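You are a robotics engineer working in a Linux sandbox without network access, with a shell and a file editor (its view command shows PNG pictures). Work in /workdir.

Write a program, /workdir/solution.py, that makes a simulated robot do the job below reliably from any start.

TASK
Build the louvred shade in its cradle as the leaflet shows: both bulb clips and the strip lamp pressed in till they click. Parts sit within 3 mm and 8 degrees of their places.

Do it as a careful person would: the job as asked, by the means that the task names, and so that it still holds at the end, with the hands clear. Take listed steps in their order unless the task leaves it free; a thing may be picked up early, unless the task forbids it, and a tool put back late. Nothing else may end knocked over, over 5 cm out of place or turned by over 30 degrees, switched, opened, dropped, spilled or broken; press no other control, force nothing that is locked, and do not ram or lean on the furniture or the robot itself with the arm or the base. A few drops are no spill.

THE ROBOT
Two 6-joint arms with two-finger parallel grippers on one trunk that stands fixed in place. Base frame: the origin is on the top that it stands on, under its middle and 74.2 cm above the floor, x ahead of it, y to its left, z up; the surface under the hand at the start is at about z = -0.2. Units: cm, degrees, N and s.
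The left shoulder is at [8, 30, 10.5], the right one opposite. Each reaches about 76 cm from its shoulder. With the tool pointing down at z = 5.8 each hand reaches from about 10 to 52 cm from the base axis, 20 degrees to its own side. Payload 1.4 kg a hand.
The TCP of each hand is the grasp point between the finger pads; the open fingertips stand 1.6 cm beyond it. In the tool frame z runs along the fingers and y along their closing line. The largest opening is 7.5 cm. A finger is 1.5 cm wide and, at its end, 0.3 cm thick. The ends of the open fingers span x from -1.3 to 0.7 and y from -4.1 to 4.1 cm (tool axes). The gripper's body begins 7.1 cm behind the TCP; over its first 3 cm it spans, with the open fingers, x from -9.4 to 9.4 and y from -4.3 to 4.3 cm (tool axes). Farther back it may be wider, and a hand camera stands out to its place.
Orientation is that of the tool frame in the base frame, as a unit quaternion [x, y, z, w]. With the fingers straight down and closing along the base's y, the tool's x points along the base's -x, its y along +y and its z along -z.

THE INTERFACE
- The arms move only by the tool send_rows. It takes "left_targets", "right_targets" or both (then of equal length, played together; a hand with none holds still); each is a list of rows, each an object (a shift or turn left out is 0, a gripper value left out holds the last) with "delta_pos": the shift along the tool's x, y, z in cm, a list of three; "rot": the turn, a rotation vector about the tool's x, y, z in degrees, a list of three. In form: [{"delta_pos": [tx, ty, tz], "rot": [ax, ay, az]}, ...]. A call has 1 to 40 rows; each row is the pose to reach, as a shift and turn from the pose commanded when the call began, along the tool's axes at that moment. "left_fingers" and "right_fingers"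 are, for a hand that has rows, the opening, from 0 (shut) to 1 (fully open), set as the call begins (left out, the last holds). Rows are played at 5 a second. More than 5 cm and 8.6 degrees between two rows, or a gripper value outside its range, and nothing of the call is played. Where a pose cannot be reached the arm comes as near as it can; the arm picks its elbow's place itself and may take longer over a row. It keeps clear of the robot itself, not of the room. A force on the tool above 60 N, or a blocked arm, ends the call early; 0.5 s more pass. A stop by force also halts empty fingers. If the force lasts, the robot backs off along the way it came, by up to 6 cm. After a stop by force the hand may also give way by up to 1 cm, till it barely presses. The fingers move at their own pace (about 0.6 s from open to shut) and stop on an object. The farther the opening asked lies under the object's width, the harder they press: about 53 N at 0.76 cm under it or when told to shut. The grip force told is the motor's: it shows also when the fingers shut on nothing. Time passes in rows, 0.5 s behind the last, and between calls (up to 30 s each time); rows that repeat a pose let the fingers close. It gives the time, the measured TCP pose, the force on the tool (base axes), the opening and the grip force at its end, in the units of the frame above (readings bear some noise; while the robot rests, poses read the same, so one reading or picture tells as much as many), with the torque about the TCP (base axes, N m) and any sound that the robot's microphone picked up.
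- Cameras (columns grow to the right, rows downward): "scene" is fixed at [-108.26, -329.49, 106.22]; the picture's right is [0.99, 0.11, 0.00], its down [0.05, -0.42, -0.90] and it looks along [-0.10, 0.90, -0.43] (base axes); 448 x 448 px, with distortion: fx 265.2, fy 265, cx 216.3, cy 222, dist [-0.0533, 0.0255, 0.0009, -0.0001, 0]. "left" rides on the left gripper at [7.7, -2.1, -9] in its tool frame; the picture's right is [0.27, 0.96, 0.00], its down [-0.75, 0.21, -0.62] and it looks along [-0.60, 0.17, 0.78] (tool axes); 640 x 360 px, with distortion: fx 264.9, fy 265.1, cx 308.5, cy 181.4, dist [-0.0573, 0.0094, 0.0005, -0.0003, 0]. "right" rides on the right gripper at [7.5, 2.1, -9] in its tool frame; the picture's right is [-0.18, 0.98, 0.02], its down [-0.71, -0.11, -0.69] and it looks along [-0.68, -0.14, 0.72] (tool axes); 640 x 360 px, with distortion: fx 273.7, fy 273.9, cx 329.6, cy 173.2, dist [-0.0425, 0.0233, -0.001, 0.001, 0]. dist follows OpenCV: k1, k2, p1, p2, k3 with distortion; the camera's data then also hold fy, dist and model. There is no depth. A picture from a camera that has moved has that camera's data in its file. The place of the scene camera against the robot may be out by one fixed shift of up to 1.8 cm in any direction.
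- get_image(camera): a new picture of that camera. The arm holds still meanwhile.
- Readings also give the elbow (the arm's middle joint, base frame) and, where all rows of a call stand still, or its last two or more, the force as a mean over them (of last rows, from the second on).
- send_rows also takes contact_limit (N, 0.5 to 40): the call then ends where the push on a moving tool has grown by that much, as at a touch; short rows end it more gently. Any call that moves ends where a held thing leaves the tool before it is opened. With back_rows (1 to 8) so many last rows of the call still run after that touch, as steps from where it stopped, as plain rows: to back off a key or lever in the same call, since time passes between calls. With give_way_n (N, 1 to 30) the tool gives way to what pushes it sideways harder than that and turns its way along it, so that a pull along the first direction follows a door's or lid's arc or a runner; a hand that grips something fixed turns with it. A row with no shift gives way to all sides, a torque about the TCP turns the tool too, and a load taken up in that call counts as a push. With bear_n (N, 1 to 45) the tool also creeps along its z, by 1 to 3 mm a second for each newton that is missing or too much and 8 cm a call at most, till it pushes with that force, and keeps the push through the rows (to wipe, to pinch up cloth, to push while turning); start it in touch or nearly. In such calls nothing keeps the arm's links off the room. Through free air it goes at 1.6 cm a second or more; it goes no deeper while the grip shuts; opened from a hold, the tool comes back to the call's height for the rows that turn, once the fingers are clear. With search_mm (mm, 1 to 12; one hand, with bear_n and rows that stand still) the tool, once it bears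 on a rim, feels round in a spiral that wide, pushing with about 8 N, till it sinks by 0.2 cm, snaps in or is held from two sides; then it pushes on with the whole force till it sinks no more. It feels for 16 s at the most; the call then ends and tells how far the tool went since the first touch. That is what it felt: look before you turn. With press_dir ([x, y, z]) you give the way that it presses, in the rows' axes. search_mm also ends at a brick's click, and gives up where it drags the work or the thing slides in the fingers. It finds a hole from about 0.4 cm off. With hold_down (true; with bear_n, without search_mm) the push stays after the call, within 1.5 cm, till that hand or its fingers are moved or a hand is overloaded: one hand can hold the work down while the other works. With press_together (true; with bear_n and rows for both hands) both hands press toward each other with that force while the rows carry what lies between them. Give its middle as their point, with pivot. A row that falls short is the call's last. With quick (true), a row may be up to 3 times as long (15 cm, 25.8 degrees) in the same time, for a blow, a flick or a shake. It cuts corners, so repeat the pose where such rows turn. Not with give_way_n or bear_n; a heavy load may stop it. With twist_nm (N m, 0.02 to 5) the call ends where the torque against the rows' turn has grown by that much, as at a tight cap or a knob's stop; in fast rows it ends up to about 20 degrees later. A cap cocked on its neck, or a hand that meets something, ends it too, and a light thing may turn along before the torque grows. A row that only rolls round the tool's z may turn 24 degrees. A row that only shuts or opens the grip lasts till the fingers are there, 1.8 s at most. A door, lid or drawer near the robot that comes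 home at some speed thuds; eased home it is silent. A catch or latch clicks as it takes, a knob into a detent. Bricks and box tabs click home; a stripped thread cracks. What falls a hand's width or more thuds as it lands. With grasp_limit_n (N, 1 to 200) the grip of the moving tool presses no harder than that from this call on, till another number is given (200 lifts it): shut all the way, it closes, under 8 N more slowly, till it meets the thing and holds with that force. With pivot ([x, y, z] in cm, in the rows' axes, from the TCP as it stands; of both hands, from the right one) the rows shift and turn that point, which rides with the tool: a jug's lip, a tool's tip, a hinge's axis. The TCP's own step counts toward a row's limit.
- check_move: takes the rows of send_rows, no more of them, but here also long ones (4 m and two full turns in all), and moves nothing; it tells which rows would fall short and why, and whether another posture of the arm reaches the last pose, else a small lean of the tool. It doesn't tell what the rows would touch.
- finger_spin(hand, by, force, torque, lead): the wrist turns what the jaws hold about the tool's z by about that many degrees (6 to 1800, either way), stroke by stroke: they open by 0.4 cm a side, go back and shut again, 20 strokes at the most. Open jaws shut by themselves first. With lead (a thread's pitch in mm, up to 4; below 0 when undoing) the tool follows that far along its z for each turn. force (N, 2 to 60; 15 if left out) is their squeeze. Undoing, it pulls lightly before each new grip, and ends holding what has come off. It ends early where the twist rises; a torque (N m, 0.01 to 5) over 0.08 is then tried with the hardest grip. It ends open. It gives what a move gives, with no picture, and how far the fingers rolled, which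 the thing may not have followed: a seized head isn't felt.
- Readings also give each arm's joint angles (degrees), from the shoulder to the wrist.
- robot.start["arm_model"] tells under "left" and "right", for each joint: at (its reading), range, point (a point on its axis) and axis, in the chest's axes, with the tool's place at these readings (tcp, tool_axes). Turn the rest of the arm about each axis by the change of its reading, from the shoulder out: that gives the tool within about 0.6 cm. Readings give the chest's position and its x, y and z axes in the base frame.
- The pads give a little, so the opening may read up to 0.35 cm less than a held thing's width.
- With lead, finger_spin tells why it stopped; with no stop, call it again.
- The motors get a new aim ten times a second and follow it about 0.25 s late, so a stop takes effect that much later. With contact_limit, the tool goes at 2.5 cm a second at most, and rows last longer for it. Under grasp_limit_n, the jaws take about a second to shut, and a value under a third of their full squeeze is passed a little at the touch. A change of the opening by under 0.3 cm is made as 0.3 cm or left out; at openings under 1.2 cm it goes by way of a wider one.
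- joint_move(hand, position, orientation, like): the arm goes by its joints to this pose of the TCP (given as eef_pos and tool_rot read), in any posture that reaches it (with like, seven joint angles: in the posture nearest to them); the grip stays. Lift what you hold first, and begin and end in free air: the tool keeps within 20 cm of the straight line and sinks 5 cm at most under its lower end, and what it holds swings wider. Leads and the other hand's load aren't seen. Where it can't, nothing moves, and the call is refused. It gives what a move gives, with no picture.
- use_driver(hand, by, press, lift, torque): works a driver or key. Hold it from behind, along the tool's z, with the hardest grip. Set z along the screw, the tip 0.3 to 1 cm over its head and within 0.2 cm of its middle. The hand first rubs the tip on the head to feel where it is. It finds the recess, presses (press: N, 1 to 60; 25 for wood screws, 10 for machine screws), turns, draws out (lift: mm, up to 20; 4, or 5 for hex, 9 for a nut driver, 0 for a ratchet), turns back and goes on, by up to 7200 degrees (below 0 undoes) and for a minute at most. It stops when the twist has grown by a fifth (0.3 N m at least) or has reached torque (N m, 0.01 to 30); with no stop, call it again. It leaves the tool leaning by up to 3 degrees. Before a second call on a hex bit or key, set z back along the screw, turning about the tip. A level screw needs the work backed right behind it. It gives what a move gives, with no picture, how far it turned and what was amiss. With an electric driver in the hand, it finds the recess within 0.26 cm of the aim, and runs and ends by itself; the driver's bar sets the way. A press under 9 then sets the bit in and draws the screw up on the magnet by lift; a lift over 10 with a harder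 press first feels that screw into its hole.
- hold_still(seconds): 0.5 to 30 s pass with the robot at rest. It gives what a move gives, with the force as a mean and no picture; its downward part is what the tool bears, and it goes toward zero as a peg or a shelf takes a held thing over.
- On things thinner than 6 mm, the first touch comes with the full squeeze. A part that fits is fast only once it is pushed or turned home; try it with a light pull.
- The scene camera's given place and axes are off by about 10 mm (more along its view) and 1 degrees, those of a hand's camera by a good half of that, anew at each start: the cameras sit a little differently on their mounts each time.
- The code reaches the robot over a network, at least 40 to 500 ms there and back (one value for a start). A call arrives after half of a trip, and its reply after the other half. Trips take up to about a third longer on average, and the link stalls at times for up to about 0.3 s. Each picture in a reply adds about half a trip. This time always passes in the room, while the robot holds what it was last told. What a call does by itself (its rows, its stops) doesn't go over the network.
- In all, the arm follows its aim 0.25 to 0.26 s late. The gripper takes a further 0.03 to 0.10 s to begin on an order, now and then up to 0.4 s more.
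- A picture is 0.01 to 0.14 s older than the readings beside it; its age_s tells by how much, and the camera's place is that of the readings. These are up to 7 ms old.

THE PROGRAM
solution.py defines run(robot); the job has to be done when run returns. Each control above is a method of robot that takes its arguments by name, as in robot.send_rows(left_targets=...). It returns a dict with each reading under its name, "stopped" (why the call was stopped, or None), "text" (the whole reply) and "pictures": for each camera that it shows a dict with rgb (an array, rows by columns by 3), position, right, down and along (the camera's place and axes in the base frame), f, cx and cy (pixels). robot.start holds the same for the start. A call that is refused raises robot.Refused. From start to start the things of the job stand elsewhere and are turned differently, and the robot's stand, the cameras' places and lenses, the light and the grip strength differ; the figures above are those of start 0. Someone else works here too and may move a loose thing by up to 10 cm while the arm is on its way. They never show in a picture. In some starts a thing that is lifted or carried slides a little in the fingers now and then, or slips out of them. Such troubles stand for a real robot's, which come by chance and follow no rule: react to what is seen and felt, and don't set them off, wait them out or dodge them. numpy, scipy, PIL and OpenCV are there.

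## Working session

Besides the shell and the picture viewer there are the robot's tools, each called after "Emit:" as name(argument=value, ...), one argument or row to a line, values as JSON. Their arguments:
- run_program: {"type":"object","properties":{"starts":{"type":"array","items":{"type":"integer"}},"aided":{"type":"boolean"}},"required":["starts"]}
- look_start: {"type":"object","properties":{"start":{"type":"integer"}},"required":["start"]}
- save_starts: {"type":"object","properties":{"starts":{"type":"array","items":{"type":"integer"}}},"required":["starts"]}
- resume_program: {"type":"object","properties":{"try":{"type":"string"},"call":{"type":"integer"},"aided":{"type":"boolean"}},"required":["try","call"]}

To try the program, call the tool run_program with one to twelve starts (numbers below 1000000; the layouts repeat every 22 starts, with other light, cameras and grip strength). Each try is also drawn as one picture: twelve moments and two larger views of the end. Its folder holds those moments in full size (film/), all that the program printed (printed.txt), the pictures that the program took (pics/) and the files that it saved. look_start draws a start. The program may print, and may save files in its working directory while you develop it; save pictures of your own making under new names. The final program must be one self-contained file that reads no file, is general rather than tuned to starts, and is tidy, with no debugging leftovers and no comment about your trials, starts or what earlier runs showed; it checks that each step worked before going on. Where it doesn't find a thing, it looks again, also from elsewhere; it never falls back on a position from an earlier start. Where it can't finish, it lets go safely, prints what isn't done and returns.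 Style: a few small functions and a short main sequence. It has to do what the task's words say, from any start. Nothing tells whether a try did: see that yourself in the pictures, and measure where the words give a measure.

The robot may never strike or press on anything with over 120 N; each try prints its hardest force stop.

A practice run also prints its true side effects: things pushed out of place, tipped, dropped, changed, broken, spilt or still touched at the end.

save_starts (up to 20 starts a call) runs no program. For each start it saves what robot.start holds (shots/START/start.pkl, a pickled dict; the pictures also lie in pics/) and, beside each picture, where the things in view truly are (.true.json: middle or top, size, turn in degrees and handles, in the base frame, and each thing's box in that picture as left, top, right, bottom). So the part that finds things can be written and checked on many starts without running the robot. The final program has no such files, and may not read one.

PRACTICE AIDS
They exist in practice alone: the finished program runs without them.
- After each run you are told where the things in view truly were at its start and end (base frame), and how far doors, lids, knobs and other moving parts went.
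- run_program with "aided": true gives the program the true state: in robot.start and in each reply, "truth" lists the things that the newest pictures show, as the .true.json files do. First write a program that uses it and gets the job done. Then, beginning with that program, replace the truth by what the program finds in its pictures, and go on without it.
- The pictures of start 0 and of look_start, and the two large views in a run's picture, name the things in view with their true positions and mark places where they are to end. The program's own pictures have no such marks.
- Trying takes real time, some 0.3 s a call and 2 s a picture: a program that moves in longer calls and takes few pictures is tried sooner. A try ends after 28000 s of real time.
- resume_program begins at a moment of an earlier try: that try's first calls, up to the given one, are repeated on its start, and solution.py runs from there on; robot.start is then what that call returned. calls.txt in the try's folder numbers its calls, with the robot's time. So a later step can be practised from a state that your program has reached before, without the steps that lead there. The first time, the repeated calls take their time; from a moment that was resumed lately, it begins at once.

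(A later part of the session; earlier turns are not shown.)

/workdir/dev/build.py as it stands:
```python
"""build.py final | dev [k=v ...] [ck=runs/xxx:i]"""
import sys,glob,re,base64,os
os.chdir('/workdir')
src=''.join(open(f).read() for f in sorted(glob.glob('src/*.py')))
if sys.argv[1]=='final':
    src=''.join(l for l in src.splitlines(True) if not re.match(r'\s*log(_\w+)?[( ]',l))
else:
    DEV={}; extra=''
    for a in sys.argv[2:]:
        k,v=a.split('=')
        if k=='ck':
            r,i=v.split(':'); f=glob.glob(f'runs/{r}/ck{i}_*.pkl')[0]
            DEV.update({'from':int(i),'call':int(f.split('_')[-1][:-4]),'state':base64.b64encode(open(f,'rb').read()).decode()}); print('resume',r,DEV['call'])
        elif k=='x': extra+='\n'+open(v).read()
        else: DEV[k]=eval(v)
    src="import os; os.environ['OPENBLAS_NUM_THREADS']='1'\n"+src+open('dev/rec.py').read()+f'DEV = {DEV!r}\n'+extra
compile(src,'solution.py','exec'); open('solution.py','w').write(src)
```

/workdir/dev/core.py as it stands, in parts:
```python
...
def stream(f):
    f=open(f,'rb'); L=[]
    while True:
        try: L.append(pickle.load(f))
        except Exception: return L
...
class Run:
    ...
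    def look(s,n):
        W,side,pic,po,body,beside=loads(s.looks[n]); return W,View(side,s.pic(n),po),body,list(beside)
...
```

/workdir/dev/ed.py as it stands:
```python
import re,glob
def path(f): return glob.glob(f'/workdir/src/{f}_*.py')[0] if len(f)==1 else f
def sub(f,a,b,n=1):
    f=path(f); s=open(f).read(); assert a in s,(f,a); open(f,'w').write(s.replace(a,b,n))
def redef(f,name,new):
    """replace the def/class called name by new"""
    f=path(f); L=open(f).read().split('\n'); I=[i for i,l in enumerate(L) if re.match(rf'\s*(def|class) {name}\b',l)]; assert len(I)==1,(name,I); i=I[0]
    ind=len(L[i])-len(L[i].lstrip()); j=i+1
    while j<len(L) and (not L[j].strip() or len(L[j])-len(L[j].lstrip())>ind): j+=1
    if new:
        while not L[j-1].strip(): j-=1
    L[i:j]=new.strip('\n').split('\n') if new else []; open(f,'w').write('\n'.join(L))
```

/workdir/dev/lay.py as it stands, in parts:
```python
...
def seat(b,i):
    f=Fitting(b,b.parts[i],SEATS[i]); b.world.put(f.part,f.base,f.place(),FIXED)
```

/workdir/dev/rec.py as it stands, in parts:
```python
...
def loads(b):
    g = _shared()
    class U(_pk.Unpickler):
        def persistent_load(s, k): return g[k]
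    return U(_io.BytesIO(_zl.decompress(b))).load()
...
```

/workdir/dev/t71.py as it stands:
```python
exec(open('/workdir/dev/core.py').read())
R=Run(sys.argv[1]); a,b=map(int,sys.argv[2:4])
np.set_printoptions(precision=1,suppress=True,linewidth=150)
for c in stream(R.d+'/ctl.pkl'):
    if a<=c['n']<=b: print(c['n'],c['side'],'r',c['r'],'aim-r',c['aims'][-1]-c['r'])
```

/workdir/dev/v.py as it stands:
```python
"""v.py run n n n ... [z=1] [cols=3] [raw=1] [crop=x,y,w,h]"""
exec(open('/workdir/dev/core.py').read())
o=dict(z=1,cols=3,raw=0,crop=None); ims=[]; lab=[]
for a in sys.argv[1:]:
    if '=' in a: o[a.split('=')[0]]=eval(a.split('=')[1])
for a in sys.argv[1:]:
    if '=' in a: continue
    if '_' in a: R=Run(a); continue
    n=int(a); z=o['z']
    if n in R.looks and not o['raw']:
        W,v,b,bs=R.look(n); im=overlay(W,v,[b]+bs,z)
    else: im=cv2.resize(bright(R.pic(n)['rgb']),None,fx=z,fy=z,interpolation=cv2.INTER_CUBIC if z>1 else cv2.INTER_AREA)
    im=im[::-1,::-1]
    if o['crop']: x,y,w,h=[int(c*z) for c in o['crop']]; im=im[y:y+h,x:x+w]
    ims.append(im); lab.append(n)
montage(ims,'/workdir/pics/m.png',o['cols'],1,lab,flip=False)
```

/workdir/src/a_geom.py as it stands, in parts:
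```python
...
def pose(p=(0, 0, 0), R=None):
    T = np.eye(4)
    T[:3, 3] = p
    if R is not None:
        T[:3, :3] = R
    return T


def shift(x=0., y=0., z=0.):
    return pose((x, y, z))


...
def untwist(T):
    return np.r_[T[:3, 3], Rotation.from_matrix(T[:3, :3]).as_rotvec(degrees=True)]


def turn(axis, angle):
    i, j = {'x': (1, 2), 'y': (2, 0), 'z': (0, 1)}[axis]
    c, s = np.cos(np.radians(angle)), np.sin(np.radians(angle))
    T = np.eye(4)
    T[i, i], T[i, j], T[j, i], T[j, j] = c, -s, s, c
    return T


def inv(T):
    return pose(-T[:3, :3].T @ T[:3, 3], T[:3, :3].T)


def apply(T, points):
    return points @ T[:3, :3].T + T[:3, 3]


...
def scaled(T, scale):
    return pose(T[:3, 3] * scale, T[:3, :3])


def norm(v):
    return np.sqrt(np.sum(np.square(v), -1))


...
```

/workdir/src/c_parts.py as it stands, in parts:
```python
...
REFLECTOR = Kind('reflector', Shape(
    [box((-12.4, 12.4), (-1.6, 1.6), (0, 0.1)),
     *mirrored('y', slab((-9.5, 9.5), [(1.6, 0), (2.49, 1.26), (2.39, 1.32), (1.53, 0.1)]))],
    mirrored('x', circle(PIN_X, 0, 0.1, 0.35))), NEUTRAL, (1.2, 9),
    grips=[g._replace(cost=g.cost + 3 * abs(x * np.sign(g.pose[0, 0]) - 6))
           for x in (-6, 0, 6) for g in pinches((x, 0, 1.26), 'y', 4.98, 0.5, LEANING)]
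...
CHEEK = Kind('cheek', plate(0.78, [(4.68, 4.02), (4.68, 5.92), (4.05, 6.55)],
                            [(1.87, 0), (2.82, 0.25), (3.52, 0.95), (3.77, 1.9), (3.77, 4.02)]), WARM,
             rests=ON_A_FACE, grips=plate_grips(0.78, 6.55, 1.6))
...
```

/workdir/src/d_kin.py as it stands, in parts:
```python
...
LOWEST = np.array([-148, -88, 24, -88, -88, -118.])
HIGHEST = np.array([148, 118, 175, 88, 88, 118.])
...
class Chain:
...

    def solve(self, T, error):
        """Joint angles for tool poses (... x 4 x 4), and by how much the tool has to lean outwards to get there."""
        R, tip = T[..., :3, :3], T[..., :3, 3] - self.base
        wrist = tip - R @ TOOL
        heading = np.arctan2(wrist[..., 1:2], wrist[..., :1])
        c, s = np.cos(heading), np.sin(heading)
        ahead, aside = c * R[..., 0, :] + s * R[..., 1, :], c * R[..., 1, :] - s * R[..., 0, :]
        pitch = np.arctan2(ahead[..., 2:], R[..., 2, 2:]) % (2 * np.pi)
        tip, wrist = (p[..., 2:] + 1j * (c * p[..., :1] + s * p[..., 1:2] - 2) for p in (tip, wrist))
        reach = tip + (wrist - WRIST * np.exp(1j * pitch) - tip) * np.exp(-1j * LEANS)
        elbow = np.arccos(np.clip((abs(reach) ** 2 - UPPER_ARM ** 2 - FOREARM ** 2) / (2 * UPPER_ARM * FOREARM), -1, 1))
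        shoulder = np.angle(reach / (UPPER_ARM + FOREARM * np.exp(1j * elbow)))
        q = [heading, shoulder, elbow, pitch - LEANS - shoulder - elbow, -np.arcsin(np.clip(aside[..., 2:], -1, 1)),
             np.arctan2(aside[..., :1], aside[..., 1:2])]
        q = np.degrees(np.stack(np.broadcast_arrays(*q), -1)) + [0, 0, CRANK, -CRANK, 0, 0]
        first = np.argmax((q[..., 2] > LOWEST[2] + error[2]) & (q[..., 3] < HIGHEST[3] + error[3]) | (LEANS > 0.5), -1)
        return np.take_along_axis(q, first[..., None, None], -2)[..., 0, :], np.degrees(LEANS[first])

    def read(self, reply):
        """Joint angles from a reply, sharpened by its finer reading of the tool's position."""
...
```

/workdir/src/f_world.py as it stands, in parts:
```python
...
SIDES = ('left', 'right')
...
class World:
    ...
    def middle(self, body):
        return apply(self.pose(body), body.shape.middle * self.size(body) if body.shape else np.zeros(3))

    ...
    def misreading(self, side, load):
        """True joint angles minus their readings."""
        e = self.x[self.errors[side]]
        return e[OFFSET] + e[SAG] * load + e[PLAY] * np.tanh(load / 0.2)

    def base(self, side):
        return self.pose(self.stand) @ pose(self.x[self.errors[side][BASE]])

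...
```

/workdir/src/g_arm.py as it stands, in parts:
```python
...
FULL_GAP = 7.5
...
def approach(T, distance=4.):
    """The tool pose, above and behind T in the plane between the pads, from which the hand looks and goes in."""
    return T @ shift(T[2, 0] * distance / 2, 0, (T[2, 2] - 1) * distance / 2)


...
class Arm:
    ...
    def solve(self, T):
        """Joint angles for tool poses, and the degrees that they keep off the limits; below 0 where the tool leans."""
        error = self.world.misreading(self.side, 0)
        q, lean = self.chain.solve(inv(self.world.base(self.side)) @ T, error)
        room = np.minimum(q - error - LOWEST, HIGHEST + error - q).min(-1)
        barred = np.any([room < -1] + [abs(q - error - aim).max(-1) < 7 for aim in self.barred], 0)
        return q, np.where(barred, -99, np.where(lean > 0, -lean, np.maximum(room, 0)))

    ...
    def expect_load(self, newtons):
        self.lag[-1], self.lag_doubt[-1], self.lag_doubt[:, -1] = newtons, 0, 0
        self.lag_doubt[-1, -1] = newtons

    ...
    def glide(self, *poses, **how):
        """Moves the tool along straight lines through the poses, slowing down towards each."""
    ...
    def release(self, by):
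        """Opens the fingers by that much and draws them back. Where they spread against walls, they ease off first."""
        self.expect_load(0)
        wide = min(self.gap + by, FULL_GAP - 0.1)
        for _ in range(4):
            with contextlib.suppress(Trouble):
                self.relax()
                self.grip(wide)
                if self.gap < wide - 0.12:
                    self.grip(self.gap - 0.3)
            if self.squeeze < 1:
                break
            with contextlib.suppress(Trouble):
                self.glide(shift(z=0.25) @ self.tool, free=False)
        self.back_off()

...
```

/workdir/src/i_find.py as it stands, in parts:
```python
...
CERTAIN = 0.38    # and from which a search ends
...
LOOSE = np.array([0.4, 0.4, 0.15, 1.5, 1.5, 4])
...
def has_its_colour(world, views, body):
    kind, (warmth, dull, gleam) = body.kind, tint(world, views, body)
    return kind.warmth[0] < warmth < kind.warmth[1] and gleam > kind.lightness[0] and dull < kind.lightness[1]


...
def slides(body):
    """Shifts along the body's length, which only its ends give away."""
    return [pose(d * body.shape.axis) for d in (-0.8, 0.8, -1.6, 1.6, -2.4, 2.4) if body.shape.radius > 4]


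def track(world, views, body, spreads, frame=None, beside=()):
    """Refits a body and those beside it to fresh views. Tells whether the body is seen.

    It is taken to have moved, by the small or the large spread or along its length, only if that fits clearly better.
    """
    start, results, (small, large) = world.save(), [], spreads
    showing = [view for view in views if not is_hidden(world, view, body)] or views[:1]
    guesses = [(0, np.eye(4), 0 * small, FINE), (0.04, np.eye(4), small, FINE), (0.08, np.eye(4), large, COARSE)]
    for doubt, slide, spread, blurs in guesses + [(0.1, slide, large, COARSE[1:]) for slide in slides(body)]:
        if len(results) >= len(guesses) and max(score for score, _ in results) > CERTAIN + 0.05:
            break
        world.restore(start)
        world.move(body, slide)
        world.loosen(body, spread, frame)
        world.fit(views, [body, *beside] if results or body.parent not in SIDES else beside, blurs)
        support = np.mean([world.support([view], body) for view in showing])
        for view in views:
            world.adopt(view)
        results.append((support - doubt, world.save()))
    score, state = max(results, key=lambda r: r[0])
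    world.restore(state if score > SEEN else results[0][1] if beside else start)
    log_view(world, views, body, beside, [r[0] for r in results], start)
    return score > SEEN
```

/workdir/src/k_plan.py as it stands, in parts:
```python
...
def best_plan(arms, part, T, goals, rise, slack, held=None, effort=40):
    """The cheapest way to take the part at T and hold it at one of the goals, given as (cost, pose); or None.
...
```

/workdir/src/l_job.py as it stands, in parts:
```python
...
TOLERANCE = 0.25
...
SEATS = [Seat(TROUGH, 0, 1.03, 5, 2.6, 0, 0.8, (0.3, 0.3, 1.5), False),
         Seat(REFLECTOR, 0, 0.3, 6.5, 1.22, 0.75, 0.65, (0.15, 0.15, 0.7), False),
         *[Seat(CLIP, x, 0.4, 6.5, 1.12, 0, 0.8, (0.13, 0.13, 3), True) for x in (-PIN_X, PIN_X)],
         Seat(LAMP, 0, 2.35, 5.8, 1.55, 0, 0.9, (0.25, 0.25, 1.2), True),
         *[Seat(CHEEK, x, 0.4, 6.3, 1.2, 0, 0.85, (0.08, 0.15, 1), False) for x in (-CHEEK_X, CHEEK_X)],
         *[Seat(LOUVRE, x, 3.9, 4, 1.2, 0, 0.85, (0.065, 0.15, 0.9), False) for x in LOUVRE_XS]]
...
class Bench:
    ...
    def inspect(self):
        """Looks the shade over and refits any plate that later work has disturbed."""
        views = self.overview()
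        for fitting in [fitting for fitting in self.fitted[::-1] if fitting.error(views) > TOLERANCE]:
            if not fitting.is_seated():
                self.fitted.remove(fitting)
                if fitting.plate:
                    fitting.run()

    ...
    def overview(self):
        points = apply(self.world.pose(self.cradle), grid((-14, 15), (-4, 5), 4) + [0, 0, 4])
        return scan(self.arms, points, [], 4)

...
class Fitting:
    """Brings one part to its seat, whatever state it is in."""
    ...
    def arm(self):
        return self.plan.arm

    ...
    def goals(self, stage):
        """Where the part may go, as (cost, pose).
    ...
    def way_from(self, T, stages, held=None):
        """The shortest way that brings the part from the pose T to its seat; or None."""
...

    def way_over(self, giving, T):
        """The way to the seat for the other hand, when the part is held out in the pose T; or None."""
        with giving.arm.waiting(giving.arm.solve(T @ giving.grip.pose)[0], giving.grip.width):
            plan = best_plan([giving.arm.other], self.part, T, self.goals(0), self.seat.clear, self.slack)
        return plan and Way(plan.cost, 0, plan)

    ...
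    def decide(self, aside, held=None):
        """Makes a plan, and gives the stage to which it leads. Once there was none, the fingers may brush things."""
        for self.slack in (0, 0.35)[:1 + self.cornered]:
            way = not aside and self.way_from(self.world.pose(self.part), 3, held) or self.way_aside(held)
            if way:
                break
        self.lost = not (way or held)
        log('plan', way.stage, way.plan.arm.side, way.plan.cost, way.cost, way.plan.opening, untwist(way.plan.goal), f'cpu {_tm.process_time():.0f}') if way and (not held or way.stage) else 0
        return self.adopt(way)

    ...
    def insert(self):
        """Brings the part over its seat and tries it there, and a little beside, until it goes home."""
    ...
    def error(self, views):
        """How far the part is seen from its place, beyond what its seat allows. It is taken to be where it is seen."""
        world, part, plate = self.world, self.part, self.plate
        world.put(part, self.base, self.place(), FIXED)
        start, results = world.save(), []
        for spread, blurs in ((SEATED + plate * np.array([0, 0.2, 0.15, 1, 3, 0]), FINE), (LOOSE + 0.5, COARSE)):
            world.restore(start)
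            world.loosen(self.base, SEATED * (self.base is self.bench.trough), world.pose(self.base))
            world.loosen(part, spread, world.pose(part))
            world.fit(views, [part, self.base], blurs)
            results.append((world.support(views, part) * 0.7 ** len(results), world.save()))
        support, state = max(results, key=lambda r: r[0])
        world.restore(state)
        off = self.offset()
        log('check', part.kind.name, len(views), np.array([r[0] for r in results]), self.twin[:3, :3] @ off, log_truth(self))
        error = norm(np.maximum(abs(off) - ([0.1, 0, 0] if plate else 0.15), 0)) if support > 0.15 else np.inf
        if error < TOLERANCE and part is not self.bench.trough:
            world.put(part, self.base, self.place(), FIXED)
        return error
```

```bash
cd /workdir && cat > dev/t76.py <<'EOF'
exec(open('/workdir/dev/core.py').read())
np.set_printoptions(precision=1,suppress=True,linewidth=170)
rows=[]
for d in sorted(glob.glob('/workdir/runs/0[34]*_start*')):
    if not os.path.exists(d+'/ctl.pkl') or not glob.glob(d+'/ck0_*'): continue
    C=stream(d+'/ctl.pkl')
    try: b=loads(open(sorted(glob.glob(d+'/ck0_*'))[-1],'rb').read())
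    except Exception: continue
    for s in SIDES:
        r=[c['r'][3] for c in C if c['side']==s and c['n']<66 and c['aims'][-1][3]>84.5]
        later=[(c['r'][3],c['aims'][-1][3]) for c in C if c['side']==s and c['n']>66 and c['aims'][-1][3]>86]
        if r: rows.append((max(r),os.path.basename(d),s,np.array(r),b.world.misreading(s,0)[3].round(1),np.array(later).max(0) if later else ''))
rows.sort(key=lambda r:r[0]); print(len(rows))
for r in rows[:22]+rows[-3:]: print(*r[1:])
print(np.percentile([r[4] for r in rows],[0,5,25,50,75,95,100]))
print(Run('047_start226').L[0][2]['arm_model']['right'])
EOF
python dev/t76.py | cut -c1-1200; grep -n "HIGHEST\|LOWEST" src/*.py | cut -c1-170; sed -n 1,30p src/f_world.py
```

```text
128
047_start224 left [84.9 85.2 84.9 85.2 84.9 85.  84.9] 0.3 
046_start227 right [85.2 85.2 85.2 84.8] -3.4 [87.2 88.6]
033_start134 left [85.2 85.2 85.2 85.1 85.2] 1.1 
046_start249 right [85.2 85.1 84.9 85.3 85.  85.2 85. ] -3.3 [86.4 86.8]
037_start167 right [85.1 85.1 85.3 84.9 85.3 85. ] 0.3 [87.4 87.7]
047_start220 left [85.2 85.3 85.2 84.9] -4.5 
042_start190 right [85.2 85.1 85.  85.3 84.7 85.2] -1.0 
033_start125 left [85.  85.2 85.3 84.9] -3.1 
037_start172 right [85.  85.3 85.2 84.9] -0.8 [86.7 87.3]
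042_start194 right [85.2 85.1 84.9 85.3 85. ] 0.0 [87.4 87. ]
033_start131 left [85.2 85.2 85.1 84.9 85.3 85.2] 0.7 [86.6 87.6]
042_start192 right [85.  85.1 85.  85.3 85.2 85. ] -2.2 [87.1 88.4]
032_start113 left [84.7 85.2 85.3 85.1] -0.3 
032_start130 left [85.3 85.3 85.2 85.1 85. ] 2.1 
033_start136 left [85.2 85.2 85.  85.3 84.5 85.2] 0.7 
031_start122 left [84.9 85.1 85.3 85.3 85.3 85.1] 0.4 
033_start131 right [85.3 84.9 85.3 85.3 84.9 84.7] -2.3 
041_start185 left [85.3 85.2 85.3 85.1 83.  82.7 84.2] 3.9 
042_start179 left [85.1 85.1 85.3 85.  85.  85.3 84.9] -0.5 
032_start129 left [85.1 85.2 85.3 84.8 85.3] 1.9 [86.1 90. ]
036_start154 left [85.1 85.1 84.7 85.3 85.3 84.9] -4.2 
037_start174 right [85.3 85.2 85.3 85.2 85. ] -0.2 
047_start229 left [85.  85.  86.6 85.1 83.  82.7 84.3] 4.3 
036_start163 left [85.1 84.9 86.7 85.1 83.  82.7 84.2] 3.5 
046_start249 left [85.3 84.7 85.2 85.  86.7 85. ] -2.5 
[-4.8 -3.7 -2.2 -0.7  0.6  2.2  4.3]
{'at': [0.53, 25.94, 0.0, 73.85, 81.25, 89.3, 0.92], 'range': [[-148.0, 173.0], [-88.0, 118.0], [0.0, 0.0], [2.0, 175.0], [-88.0, 88.0], [2.0, 178.0], [-118.0, 118.0]], 'point': [[6.0, -30.0, -4.09], [8.0, -29.98, 0.0], [8.0, -29.98, 0.0], [19.55, -29.87, 23.74], [44.71, -29.64, 25.49], [48.52, -29.6, 18.02], [44.51, -29.6, 14.56]], 'axis': [[0.0, 0.0, 1.0], [-0.0093, 1.0, 0.0], [0.0, 0.0, 0.0], [-0.0093, 1.0, 0.0], [-0.0093, 1.0, 0.0], [-0.9998, -0.0093, 0.0182], [-0.0183, 0.0121, -0.9998]], 'slides': [False, False, False, False, False, False, False], 'tcp': [39.87, -29.41, 1.55], 'tool_axes': [[-0.9998, 0.0067, 0.0184], [0.0069, 0.9999, 0.012], [-0.0183, 0.0121, -0.9998]]}
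src/d_kin.py:9:LOWEST = np.array([-148, -88, 24, -88, -88, -118.])
src/d_kin.py:10:HIGHEST = np.array([148, 118, 175, 88, 88, 118.])
src/d_kin.py:65:        first = np.argmax((q[..., 2] > LOWEST[2] + error[2]) & (q[..., 3] < HIGHEST[3] + error[3]) | (LEANS > 0.5), -1)
src/g_arm.py:75:        room = np.minimum(q - error - LOWEST, HIGHEST + error - q).min(-1)
src/g_arm.py:91:        return np.clip(aim, LOWEST - 1.5, HIGHEST + 1.5)
src/g_arm.py:202:            self.aim = np.clip(self.reading, LOWEST, HIGHEST)
src/j_move.py:57:                vias = np.clip(vias, LOWEST + 5, np.minimum(HIGHEST - 5, 155))
# ---------------------------------------------------------------- the estimate of arms and things

SIDES = ('left', 'right')
# Errors of an arm: joint offsets, sag per N m, gear play, shift of its base, camera mount, finger gap.
OFFSET, SAG, PLAY, BASE, MOUNT, GAP = (slice(*s) for s in ((0, 6), (6, 12), (12, 18), (18, 21), (21, 27), (27, 28)))
ARM_MEAN = np.r_[[0] * 6, [0.04] * 3, [0.25] * 3, [0.13] * 6, [0] * 9, -0.12]
ARM_SPREAD = np.r_[[1.5] * 3, [3] * 3, [0.03] * 3, [0.15] * 3, [0.08] * 6, [0.2] * 3, 0.5, 0.5, 1, [0.5] * 3, 0.03]
WOBBLE = np.tile([0.04, 0.04, 0.04, 0.08, 0.08, 0.08], 2)    # joint error of a single picture
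FINE, COARSE = (4, 2, 1.2), (12, 7, 4, 2, 1.2)    # how far (px) an edge may be off, in each round of a fit


def spin_matrix(T):
    """How shifts and turns (degrees) along the axes of T move a body, about the origin (6 x 6)."""
    R = T[:3, :3]
    return np.block([[R, np.radians(cross(T[:3, 3], R.T).T)], [np.zeros((3, 3)), np.radians(R)]])


class Body:
    """A thing whose pose is kept relative to its parent: another body, a hand's side, or None."""

    def __init__(self, kind, index):
        self.kind, self.shape, self.index = kind, kind and kind.shape, index
        self.parent = self.home = self.size = None


class Jaw:
    """A finger, or with no direction the body of the gripper."""

    def __init__(self, side, direction, shape):
        self.side, self.direction, self.shape, self.size = side, direction, shape, 1
```

```bash
cd /workdir && cat > dev/t77.py <<'EOF'
exec(open('/workdir/dev/core.py').read())
np.set_printoptions(precision=1,suppress=True,linewidth=170)
rows={}; M={}
for d in sorted(glob.glob('/workdir/runs/0[234]*_start*')):
    if not os.path.exists(d+'/ctl.pkl') or not glob.glob(d+'/ck0_*'): continue
    C=stream(d+'/ctl.pkl'); k=int(d.split('start')[1])%22
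    try: b=loads(open(sorted(glob.glob(d+'/ck*'),key=lambda f:int(f.split('_')[-1][:-4]))[-1],'rb').read())
    except Exception: continue
    for s in SIDES:
        M.setdefault((k,s),[]).append(b.world.misreading(s,0))
        for c in C:
            if c['side']==s and c['aims'][-1][3]>80: rows.setdefault((k,s),[]).append([*c['r'][1:],c['aims'][-1][3]-c['r'][3],c['n']])
for key in sorted(rows,key=lambda k:-np.mean(M[k],0)[3])[:14]:
    E=np.array(rows[key]); L=E[E[:,6]>66]
    print(key,len(M[key]),'mis',np.mean(M[key],0)[1:4],np.std(M[key],0)[3].round(1),'top',E[E[:,2].argmax(),2:6],'lag',E[E[:,5].argmax(),:6],'late',L[L[:,2].argmax(),2:6] if len(L) else '')
EOF
python dev/t77.py; python dev/t71.py 041_start182 332 342;  dev/l 041_start182 332 343
```

```text
(9, 'left') 5 mis [-0.   0.6  5.2] 0.1 top [ 86.7 -38.2  90.4  -0.8] lag [  9.8  85.7  82.7  38.2 -79.6   3.1] late [83.6 -0.1 28.7  2. ]
(6, 'right') 3 mis [0.4 0.4 3.9] 0.3 top [ 86.5  38.4 -89.9  -0.4] lag [49.3 37.  82.8  0.  87.8  5.8] late [84.6  0.7 19.9 -0.2]
(9, 'right') 5 mis [ 0.1 -0.2  2.7] 0.2 top [ 85.9  38.2 -89.8  -0.4] lag [39.2 54.6 82.5 -2.1 44.5  1.3] late [83.1 -2.3 44.2 -0.1]
(19, 'left') 6 mis [0.4 0.1 2.2] 0.2 top [ 86.1  -0.6 -41.8   3.9] lag [ 52.   40.   86.1  -0.6 -41.8   3.9] late [ 86.1  -0.6 -41.8   3.9]
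(20, 'left') 5 mis [0.3 0.4 2.2] 0.1 top [ 86.  -38.2  89.8  -0.1] lag [31.7 56.6 81.5  6.6 53.3  1.1] late [ 81.6 -34.3  97.1   0.7]
(17, 'right') 4 mis [-0.   0.1  2.1] 0.2 top [ 86.   38.2 -89.9  -0.1] lag [50.4 26.2 84.1 13.8 54.8  4.2] late [84.7 -1.2 87.6  0.4]
(21, 'left') 4 mis [0.2 0.8 1.9] 0.1 top [86.6 -1.5 12.   1. ] lag [-18.9 123.5  78.9  32.  -29.7   1.9] late [86.6 -1.5 12.   1. ]
(3, 'right') 5 mis [0.1 0.2 1.8] 0.1 top [86.6 -0.4 83.   0.9] lag [33.3 64.3 79.  -0.1 41.   1.7] late [86.6 -0.4 83.   0.9]
(2, 'left') 5 mis [-0.4  1.   1.5] 0.3 top [ 86.1 -38.2  89.8  -0. ] lag [  7.8  87.7  84.9 -38.3  90.1   1. ] late 
(18, 'left') 5 mis [-0.5  0.8  1.4] 0.1 top [ 85.8 -38.4  89.7  -0.6] lag [41.3 53.3 83.  -2.  49.8  1.3] late [83.1 -0.5 49.6  0.8]
(10, 'right') 3 mis [0.3 0.2 0.9] 0.3 top [87.2 -3.9 32.5  0.5] lag [ 49.   42.6  86.7  -3.  -86.9   1.4] late [87.2 -3.9 32.5  0.5]
(1, 'right') 4 mis [-0.   0.7  0.8] 0.1 top [86.9 -1.2 27.3  0.5] lag [35.  63.2 78.8 -0.6 24.4  1.3] late [86.9 -1.2 27.3  0.5]
(11, 'left') 3 mis [-0.1  0.5  0.7] 0.1 top [ 85.5 -38.3  90.8   0.5] lag [  5.1  90.3  84.8 -38.  100.3   1.1] late 
(4, 'left') 4 mis [0.2 0.2 0.6] 0.3 top [  87.5   16.5 -115.6    0.2] lag [  48.4   54.9   86.9   16.1 -115.1    0.9] late [  87.5   16.5 -115.6    0.2]
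334 right r [ 3.  48.5 38.4 82.8  0.3 88.5] aim-r [ 0.2  1.4 -0.   3.6 -0.9  0.6]
336 right r [ 4.  49.9 42.  82.7  0.  88.5] aim-r [ 0.3  1.1  0.5  1.9 -0.7  0.4]
338 right r [ 3.6 47.7 48.5 78.3  0.1 88.3] aim-r [-0.4 -2.2  1.4 -1.1 -0.  -0.8]
339 right r [ 3.6 47.6 48.5 77.4  0.1 88.1] aim-r [-0.4 -2.1  1.3 -0.2 -0.  -0.6]
340 right r [ 3.8 50.2 36.3 82.7  0.1 88.3] aim-r [-0.1  1.3 -0.5  4.7 -0.3 -0.1]
342 right r [25.  25.3 66.6 84.6  0.7 19.9] aim-r [ 0.3  1.2  0.2 -0.2  0.5 -0.6]
333 check cheek 2 [.55 .39] [.02 0 .02] T(-.03 -.21 .01 y0 t0)
333 === 6 cheek cpu 105
333 plan 0 right 27.87 27.87 2.84 [36.47 -15.16 1.72 0 .4 94.9] cpu 105
335   view cheek [.34 .28 .33] .28
335 seen [0 -.01 -.04 -.2 0 0]
337   view cheek [.36 .36 .03] .31
339 grip [-.03 .29 -.16 -.7 0 -.1] .80 .84
340 load .25
341   view cheek [.47 .55 .59]
341 in hand [-.08 -.02 .31 0 .7 0]
```

```bash
cd /workdir && cat > dev/t78.py <<'EOF'
"""first plan for every part from the checkpoints of some layouts -> pickle"""
exec(open('/workdir/dev/core.py').read())
log=lambda *a:None
out={}
for d in sorted(glob.glob('/workdir/runs/0[34]*_start*')):
    k=int(d.split('start')[1])%22
    if int(os.path.basename(d)[:3])<36 or k not in eval(sys.argv[2]): continue
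    for fn in sorted(glob.glob(d+'/ck*')):
        i=int(fn.split('/ck')[1].split('_')[0]); b=loads(open(fn,'rb').read())
        if i in (2,3): continue
        done=[f.part for f in b.fitted]
        for j,p in enumerate(b.parts):
            if p.kind is SEATS[i].kind and p not in done and p.home is not None and (i not in (7,8,9,10)):
                f=Fitting(b,p,SEATS[i]); pl=best_plan(b.arms,p,b.world.pose(p),f.goals(0),f.seat.clear,0)
                out[os.path.basename(d),k,i,j]=pl and (round(pl.cost),pl.arm.side,float(pl.arm.solve(b.world.pose(p)@pl.take)[1].round(1)))
pickle.dump(out,open(sys.argv[1],'wb')); print(len(out))
EOF
time python dev/t78.py /tmp/p0.pkl "(6,9,19,20,17,21,3,2,18,10,1)"
cat > /tmp/e.py <<'EOF'
import sys; sys.path.insert(0,'dev')
from ed import *
sub('d','''LEANS =''','''WRIST_STOP = 87    # the wrist truly bends no farther, whatever it reads
LEANS =''')
sub('d','def solve(self, T, error):','def solve(self, T, lowest, highest):')
sub('d','(q[..., 2] > LOWEST[2] + error[2]) & (q[..., 3] < HIGHEST[3] + error[3])','(q[..., 2] > lowest[2]) & (q[..., 3] < highest[3])')
sub('g','''        q, lean = self.chain.solve(inv(self.world.base(self.side)) @ T, error)
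        room = np.minimum(q - error - LOWEST, HIGHEST + error - q).min(-1)
''','''        lowest, highest = LOWEST + error, HIGHEST + error
        highest[3] = min(highest[3], WRIST_STOP)
        q, lean = self.chain.solve(inv(self.world.base(self.side)) @ T, lowest, highest)
        room = np.minimum(q - lowest, highest - q).min(-1)
''')
EOF
python /tmp/e.py; grep -n "chain.solve" src/*.py | cut -c1-120; python dev/t78.py /tmp/p1.pkl "(6,9,19,20,17,21,3,2,18,10,1)"; python - <<'EOF'
import pickle
a,b=[pickle.load(open(f'/tmp/p{i}.pkl','rb')) for i in (0,1)]
for k in a:
    if (a[k] is None)!=(b[k] is None) or a[k] and (abs(a[k][0]-b[k][0])>4 or b[k][2]<0): print(k,a[k],b[k])
EOF
```

```text
199
src/g_arm.py:76:        q, lean = self.chain.solve(inv(self.world.base(self.side)) @ T, lowest, highest)
199
('037_start171', 17, 5, 5) (38, 'right', 10.3) (43, 'right', 7.8)
('037_start171', 17, 6, 5) (21, 'right', 14.6) (27, 'right', 10.7)
('037_start173', 19, 5, 6) (74, 'right', -1.0) (74, 'right', -1.0)
('037_start175', 21, 5, 5) (85, 'left', -3.0) (85, 'left', -3.0)
('041_start177', 1, 5, 6) (50, 'right', 6.7) (56, 'right', 5.1)
('041_start182', 6, 5, 6) (65, 'right', 6.6) (82, 'right', 1.8)
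('041_start182', 6, 6, 6) (28, 'right', 9.3) (48, 'right', 4.3)
('041_start185', 9, 5, 6) (30, 'right', 16.8) (35, 'right', 13.3)
('041_start186', 10, 5, 5) (53, 'right', 6.0) (60, 'right', 2.9)
('041_start186', 10, 6, 5) (38, 'right', 6.5) (46, 'right', 4.7)
('042_start193', 17, 6, 5) (21, 'right', 14.3) (26, 'right', 11.1)
('042_start195', 19, 5, 6) (74, 'right', -1.0) (76, 'right', -1.0)
('046_start207', 9, 5, 6) (30, 'right', 16.8) (35, 'right', 13.3)
('047_start221', 1, 5, 6) (53, 'right', 5.8) (58, 'right', 4.5)
('047_start226', 6, 5, 6) (65, 'right', 6.8) (79, 'right', 2.7)
('047_start230', 10, 5, 5) (47, 'right', 7.2) (55, 'right', 4.5)
('047_start230', 10, 6, 5) (34, 'right', 7.8) (40, 'right', 6.2)
real	0m13.293s
user	0m12.886s
sys	0m0.116s
```

```bash
cd /workdir && cat > dev/t79.py <<'EOF'
exec(open('/workdir/dev/core.py').read())
for fn in sorted(glob.glob('/workdir/runs/047_start226/ck6*')):
    b=loads(open(fn,'rb').read()); w=b.world; p=b.parts[6]; f=Fitting(b,p,SEATS[6]); arm=b.arms[1]
    T0=w.pose(p); print(fn,untwist(T0),T0[:3,2])
    for tilt in (0,-3,3,6) if '310' in fn else (0,):
        T=T0@turn('y',tilt*np.sign(T0[0,0]))
        H=np.array([scaled(g.pose,w.scale) for g in p.kind.grips[:18]]); q,r=arm.solve(T@H); i=r.argmax()
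        print(tilt,T[0,2].round(2),q[i],r[i],arm.solve(shift(z=3)@T@H[i])[1],arm.solve(approach(T@H[i]))[1],[(pl:=best_plan(b.arms,p,T,f.goals(0),f.seat.clear,s)) and round(pl.cost) for s in (0,.35)])
EOF
python dev/t79.py; python - <<'EOF'
exec(open('/workdir/dev/core.py').read())
R=Run('047_start226')
for n in (312,314):
    W,v,b,_=R.look(n); print(n,untwist(W.pose(b)),W.pose(b)[:3,2],W.middle(b),v.wobble)
EOF
python dev/v.py 047_start226 312 314 041_start182 335 337 cols=2 z=2 crop=200,80,380,280
```

```text
/workdir/runs/047_start226/ck6_310.pkl [ 52.27 -23.94   0.42   0.27  -0.29   5.3 ] [-0. -0.  1.]
0 -0.0 [ -1.41  50.84  49.97  81.46 -10.12  83.18] 5.5372167146810085 -2.0 -3.0000000000000004 [45, 45]
-3 -0.06 [ -1.58  45.76  59.02  74.54 -10.48  83.03] 12.46379864297002 5.119336764443204 2.8921791387589764 [27, 27]
3 0.05 [  5.36  52.64  43.24  86.16 -20.32 -89.95] -2.0 -6.000000000000001 -8.0 [69, 69]
6 0.1 [  1.87  53.35  43.26  86.44 -29.84 -93.96] -6.000000000000001 -11.0 -14.999999999999998 [None, None]
/workdir/runs/047_start226/ck6_574.pkl [ 52.31 -23.92   0.45  -0.14   7.64   5.36] [0.13 0.01 0.99]
0 0.13 [ -6.65  59.01  41.8   86.74 -27.7   76.54] -8.0 -14.999999999999998 -14.999999999999998 [None, None]
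312 [ 52.34 -23.91   0.51   1.09   0.45   4.65] [ 0.01 -0.02  1.  ] [ 52.37 -23.98   4.05] [0. 0. 0. 0. 0. 0. 0. 0. 0. 0. 0. 0.]
314 [ 52.02 -24.04   0.5    1.08   3.47   4.8 ] [ 0.06 -0.02  1.  ] [ 52.24 -24.09   4.03] [0. 0. 0. 0. 0. 0. 0. 0. 0. 0. 0. 0.]
```

View /workdir/pics/m.png

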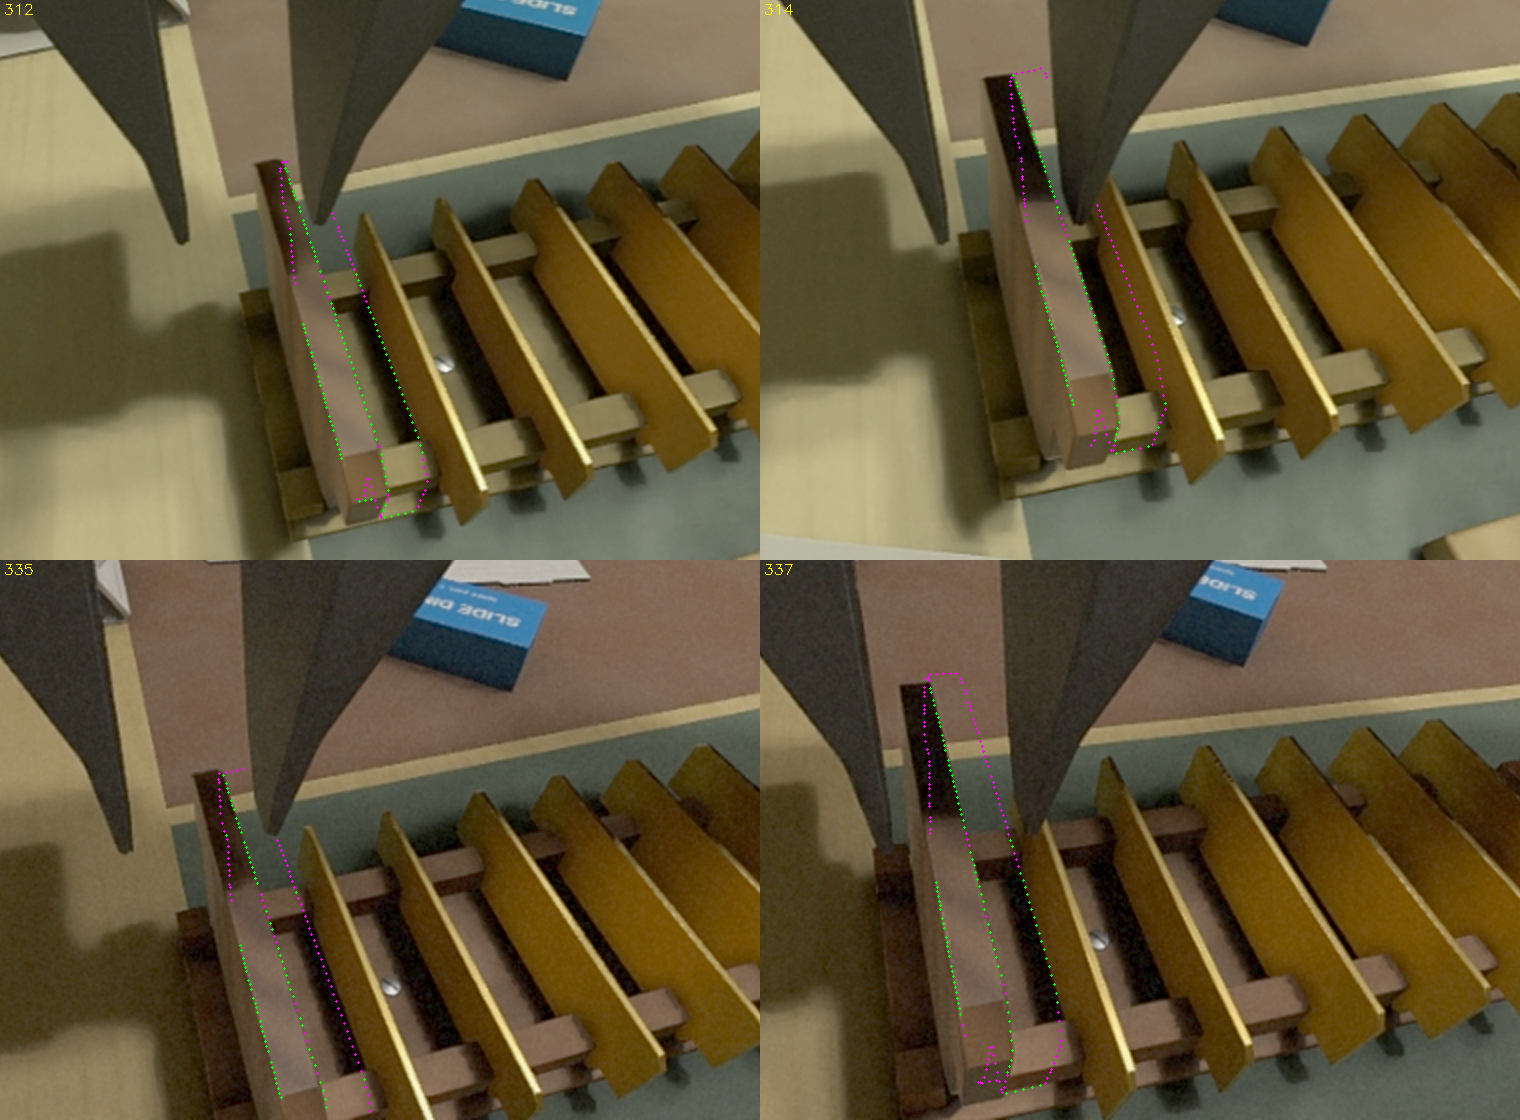

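```bash
cd /workdir && cat > /tmp/e.py <<'EOF'
import sys; sys.path.insert(0,'dev')
from ed import *
sub('i','''    """Shifts along the body's length, which only its ends give away."""
    return [pose(d * body.shape.axis) for d in (-0.8, 0.8, -1.6, 1.6, -2.4, 2.4) if body.shape.radius > 4]
''','''    """Shifts that few edges give away: of a loose cheek by its thickness, and of a long body along its length."""
    across = [shift(x) for x in (-0.8, 0.8) if body.kind is CHEEK and not body.parent]
    return across + [pose(d * body.shape.axis) for d in (-0.8, 0.8, -1.6, 1.6, -2.4, 2.4) if body.shape.radius > 4]
''')
sub('g','''        """Opens the fingers by that much and draws them back. Where they spread against walls, they ease off first."""
        self.expect_load(0)
        wide = min(self.gap + by, FULL_GAP - 0.1)
        for _ in range(4):
''','''        """Opens the fingers by that much and draws them back.

        Where they spread against walls they ease off first; if that grips the thing again, they try higher up.
        """
        self.expect_load(0)
        wide, T = min(self.gap + by, FULL_GAP - 0.1), self.tool
        for height in (0.4, 0.7, 1, 1.4, 1.8, 2.4):
''')
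sub('g','self.glide(shift(z=0.25) @ self.tool, free=False)','self.glide(shift(z=height) @ T, free=False)')
sub('l','''        """Looks the shade over and refits any plate that later work has disturbed."""
        views = self.overview()
        for fitting in [fitting for fitting in self.fitted[::-1] if fitting.error(views) > TOLERANCE]:
''','''        """Looks over the parts that the clips don't hold, and refits any plate that later work has disturbed."""
        views = self.overview()
        loose = [fitting for fitting in self.fitted[::-1] if fitting.plate or fitting.part is self.trough]
        for fitting in [fitting for fitting in loose if fitting.error(views) > TOLERANCE]:
''')
sub('l','''        error = norm(np.maximum(abs(off) - ([0.1, 0, 0] if plate else 0.15), 0)) if support > 0.15 else np.inf
''','''        if support < 0.15 or part.kind is REFLECTOR and not has_its_colour(world, views, part):
            return np.inf    # the gleam in an empty trough has edges like the reflector's
        error = norm(np.maximum(abs(off) - ([0.1, 0, 0] if plate else 0.15), 0))
''')
sub('l','''    def way_over(self, giving, T):''','''    def way_home(self, held):
        """The way from where the part is to its seat; or None. If need be, the fingers right a plate that leans."""
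        T = self.world.pose(self.part)
        way = self.way_from(T, 3, held)
        if self.plate and T[2, 2] > 0.985 and not (way or held):
            return self.way_from(T @ turn('y', 0.8 * np.degrees(T[2, 0])), 3)
        return way

    def way_over(self, giving, T):''')
sub('l','not aside and self.way_from(self.world.pose(self.part), 3, held) or','not aside and self.way_home(held) or')
EOF
python /tmp/e.py; cat > dev/t80.py <<'EOF'
"""re-track loose cheeks with the new slides: where does the result change?"""
exec(open('/workdir/dev/core.py').read())
import re
from multiprocessing import Pool
def log_view(world,views,body,beside,scores,start): global S; S=scores
def one(d):
    out=[]; R=Run(os.path.basename(d))
    for n,sc in re.findall(r'^(\d+)   view cheek \[(.*?)\]',open(d+'/log.txt').read(),re.M):
        n=int(n)
        if max(map(float,sc.split()))>.43 or n not in R.looks: continue
        W,v,b,bs=R.look(n)
        if b.parent: continue
        T=W.pose(b); track(W,[v],b,(LOOSE/2,LOOSE)); m=apply(inv(T)@W.pose(b),np.array([0,0,6.]))-[0,0,6]
        out.append(f'{os.path.basename(d)} {n} {np.array(S[:5])} {m}')
    return out
with Pool(2) as p:
    for r in p.map(one,[d for d in sorted(glob.glob('/workdir/runs/0[34]*_*')) if os.path.exists(d+'/looks.pkl') and d>'/workdir/runs/036']):
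        for l in r: print(l)
EOF
python dev/t80.py | head -50
```

```text
037_start170 320 [ 0.41  0.38  0.34  0.27 -0.04] [-0.   -0.    0.02]
041_start182 335 [0.33 0.32 0.33 0.38 0.52] [ 0.81 -0.22 -0.19]
041_start182 337 [0.38 0.35 0.13 0.15 0.47] [ 0.78  0.   -0.2 ]
042_start187 352 [0.51 0.65 0.05] [-0.04  0.01  0.01]
046_start227 260 [0.42 0.38 0.25 0.09 0.14] [ 0.    0.99 -0.37]
047_start221 298 [0.66 0.64 0.59] [0.   0.03 0.03]
047_start226 312 [0.48 0.44 0.39] [0.02 0.01 0.08]
047_start226 314 [0.44 0.39 0.08] [-0.   -0.01 -0.01]
047_start226 710 [0.14 0.13 0.13 0.09 0.48] [ 1.05 -0.19  0.39]
```

```bash
cd /workdir && cat > /tmp/e.py <<'EOF'
import sys; sys.path.insert(0,'dev')
from ed import *
sub('i','> CERTAIN + 0.05:','> CERTAIN + 0.12:')
sub('i',"by the small or the large spread or along its length, only if","by the small or the large spread or by a slide, only if")
EOF
python /tmp/e.py; mv runs/047_start226/ck6_574.pkl runs/047_start226/late6_574.pkl; python dev/build.py dev ck=047_start221:1 to=2
```

```text
resume 047_start221 111
```

Emit:
resume_program(
  try="047_start221",
  call=111,
  aided=true,
)

```text
start 221: the program ran to its end; ended at 354 s after 71 calls; force stops 0; side effects: the hand isn't clear of tr trough; picture: runs/049_start221/film.png
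truly, at the start (base frame, cm): slotted trough middle [28.6, 21.9, 2.1], turned -160.0 degrees; brass louvre middle [36.6, -26.2, 1.2], turned 6.0 degrees; brass louvre middle [39.3, -25.9, 1.2], turned 6.0 degrees; brass louvre middle [42.1, -25.6, 1.2], turned 6.0 degrees; brass louvre middle [44.9, -25.3, 1.2], turned 6.0 degrees; brass louvre middle [47.6, -25.0, 1.2], turned 6.0 degrees; brass louvre middle [50.4, -24.7, 1.2], turned 6.0 degrees; walnut end cheek middle [33.7, -26.5, 2.9], turned 6.0 degrees; walnut end cheek middle [53.1, -24.4, 2.9], turned 6.0 degrees; strip lamp middle [48.6, 2.3, 1.6], turned -84.0 degrees; dimmer packet middle [31.3, -38.8, 0.8], turned -37.0 degrees; white spares box right front ear middle [31.1, -52.4, -0.4], turned to -0.0 degrees (shut 90.0, open 0.0); white spares box inner wall middle [44.9, -54.6, -0.4], turned to 0.0 degrees (shut 90.0, open 0.0); white spares box wall top middle [43.6, -56.9, -0.4], turned to 0.0 degrees (shut 90.0, open 0.0); white spares box front wall middle [42.2, -59.2, -0.4], turned to -0.0 degrees (shut 90.0, open 0.0); leaflet middle [62.6, 3.3, 12.7], turned -82.0 degrees
truly, at the end (base frame, cm): slotted trough middle [37.3, -2.0, 3.2], turned 96.0 degrees; reflector strip middle [37.3, -2.0, 1.5], turned -84.0 degrees; brass louvre middle [39.3, -25.9, 1.2], turned 6.0 degrees; brass louvre middle [42.1, -25.6, 1.2], turned 6.0 degrees; brass louvre middle [44.9, -25.3, 1.2], turned 6.0 degrees; brass louvre middle [47.6, -25.0, 1.2], turned 6.0 degrees; brass louvre middle [50.4, -24.7, 1.2], turned 6.0 degrees; walnut end cheek middle [53.1, -24.4, 2.9], turned 6.0 degrees; bulb clip middle [26.5, -4.1, 0.3], turned 129.0 degrees; strip lamp middle [48.6, 2.3, 1.6], turned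 -84.0 degrees; leaflet middle [62.6, 3.3, 12.7], turned -82.0 degrees; dimmer packet middle [31.3, -38.8, 0.8], turned -37.0 degrees
truly, parts that move: white spares box right front ear turns from 90 (shut) to 0 (open) degrees: -0 at the start, -0 to -0 on the way, -0 at the end; white spares box inner wall turns from 90 (shut) to 0 (open) degrees: 0 at the start, 0 to 0 on the way, 0 at the end; white spares box wall top turns from 90 (shut) to 0 (open) degrees: 0 at the start, 0 to 0 on the way, 0 at the end; white spares box front wall turns from 90 (shut) to 0 (open) degrees: -0 at the start, -0 to -0 on the way, -0 at the end; white spares box right side turns from 90 (shut) to 0 (open) degrees: 0 at the start, 0 to 0 on the way, 0 at the end
end of the test
```

```bash
cd /workdir && python dev/build.py dev ck=047_start229:1 to=2
```

```text
resume 047_start229 95
```

Emit:
resume_program(
  try="047_start229",
  call=95,
  aided=true,
)

```text
start 229: the program ran to its end; ended at 277 s after 34 calls; force stops 0; side effects: the hand isn't clear of tr trough; picture: runs/050_start229/film.png
truly, at the start (base frame, cm): slotted trough middle [27.3, 28.7, 2.1], turned -175.0 degrees; reflector strip middle [14.0, 5.4, -0.1], turned -82.0 degrees; brass louvre middle [34.7, -28.0, 1.1], turned 4.0 degrees; brass louvre middle [37.8, -27.8, 1.1], turned 4.0 degrees; brass louvre middle [40.7, -27.7, 1.1], turned 4.0 degrees; brass louvre middle [44.0, -27.4, 1.1], turned 4.0 degrees; brass louvre middle [46.9, -27.3, 1.1], turned 4.0 degrees; walnut end cheek middle [28.5, -28.5, 3.0], turned 4.0 degrees; walnut end cheek middle [50.1, -27.0, 3.0], turned 4.0 degrees; strip lamp middle [45.4, -0.3, 1.5], turned -86.0 degrees; dimmer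 packet middle [34.9, -43.6, 0.5], turned -2.0 degrees; white spares box inner wall middle [38.5, -53.6, -0.6], turned to 0.0 degrees (shut 90.0, open 0.0); white spares box wall top middle [38.1, -56.3, -0.6], turned to 0.0 degrees (shut 90.0, open 0.0); white spares box front wall middle [37.7, -58.9, -0.6], turned to -0.0 degrees (shut 90.0, open 0.0); leaflet middle [59.0, 0.9, 12.5], turned -85.0 degrees; white spares box left front ear middle [50.6, -60.6, -0.6], turned to -0.0 degrees (shut 90.0, open 0.0)
truly, at the end (base frame, cm): slotted trough middle [34.2, -4.0, 3.3], turned 94.0 degrees; reflector strip middle [34.1, -4.0, 1.5], turned -86.0 degrees; brass louvre middle [31.5, -28.3, 1.1], turned 4.0 degrees; brass louvre middle [34.7, -28.0, 1.1], turned 4.0 degrees; brass louvre middle [37.8, -27.8, 1.1], turned 4.0 degrees; brass louvre middle [40.7, -27.7, 1.1], turned 4.0 degrees; brass louvre middle [44.0, -27.4, 1.1], turned 4.0 degrees; brass louvre middle [46.9, -27.3, 1.1], turned 4.0 degrees; walnut end cheek middle [28.5, -28.5, 3.0], turned 4.0 degrees; walnut end cheek middle [50.1, -27.0, 3.0], turned 4.0 degrees; bulb clip middle [25.7, -36.1, 0.1], turned 71.0 degrees; strip lamp middle [45.4, -0.3, 1.5], turned -86.0 degrees; leaflet middle [59.0, 0.9, 12.5], turned -85.0 degrees; dimmer packet middle [34.9, -43.6, 0.5], turned -2.0 degrees; white spares box inner wall middle [38.5, -53.6, -0.6], turned to 0.0 degrees (shut 90.0, open 0.0)
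truly, parts that move: white spares box inner wall turns from 90 (shut) to 0 (open) degrees: 0 at the start, 0 to 0 on the way, 0 at the end; white spares box wall top turns from 90 (shut) to 0 (open) degrees: 0 at the start, 0 to 0 on the way, 0 at the end; white spares box front wall turns from 90 (shut) to 0 (open) degrees: -0 at the start, -0 to -0 on the way, -0 at the end; white spares box left front ear turns from 90 (shut) to 0 (open) degrees: -0 at the start, -0 to -0 on the way, -0 at the end; white spares box right side turns from 90 (shut) to 0 (open) degrees: 0 at the start, 0 to 0 on the way, 0 at the end
end of the test
```

```bash
cd /workdir && python dev/build.py dev ck=047_start226:6 to=7
```

```text
resume 047_start226 310
```

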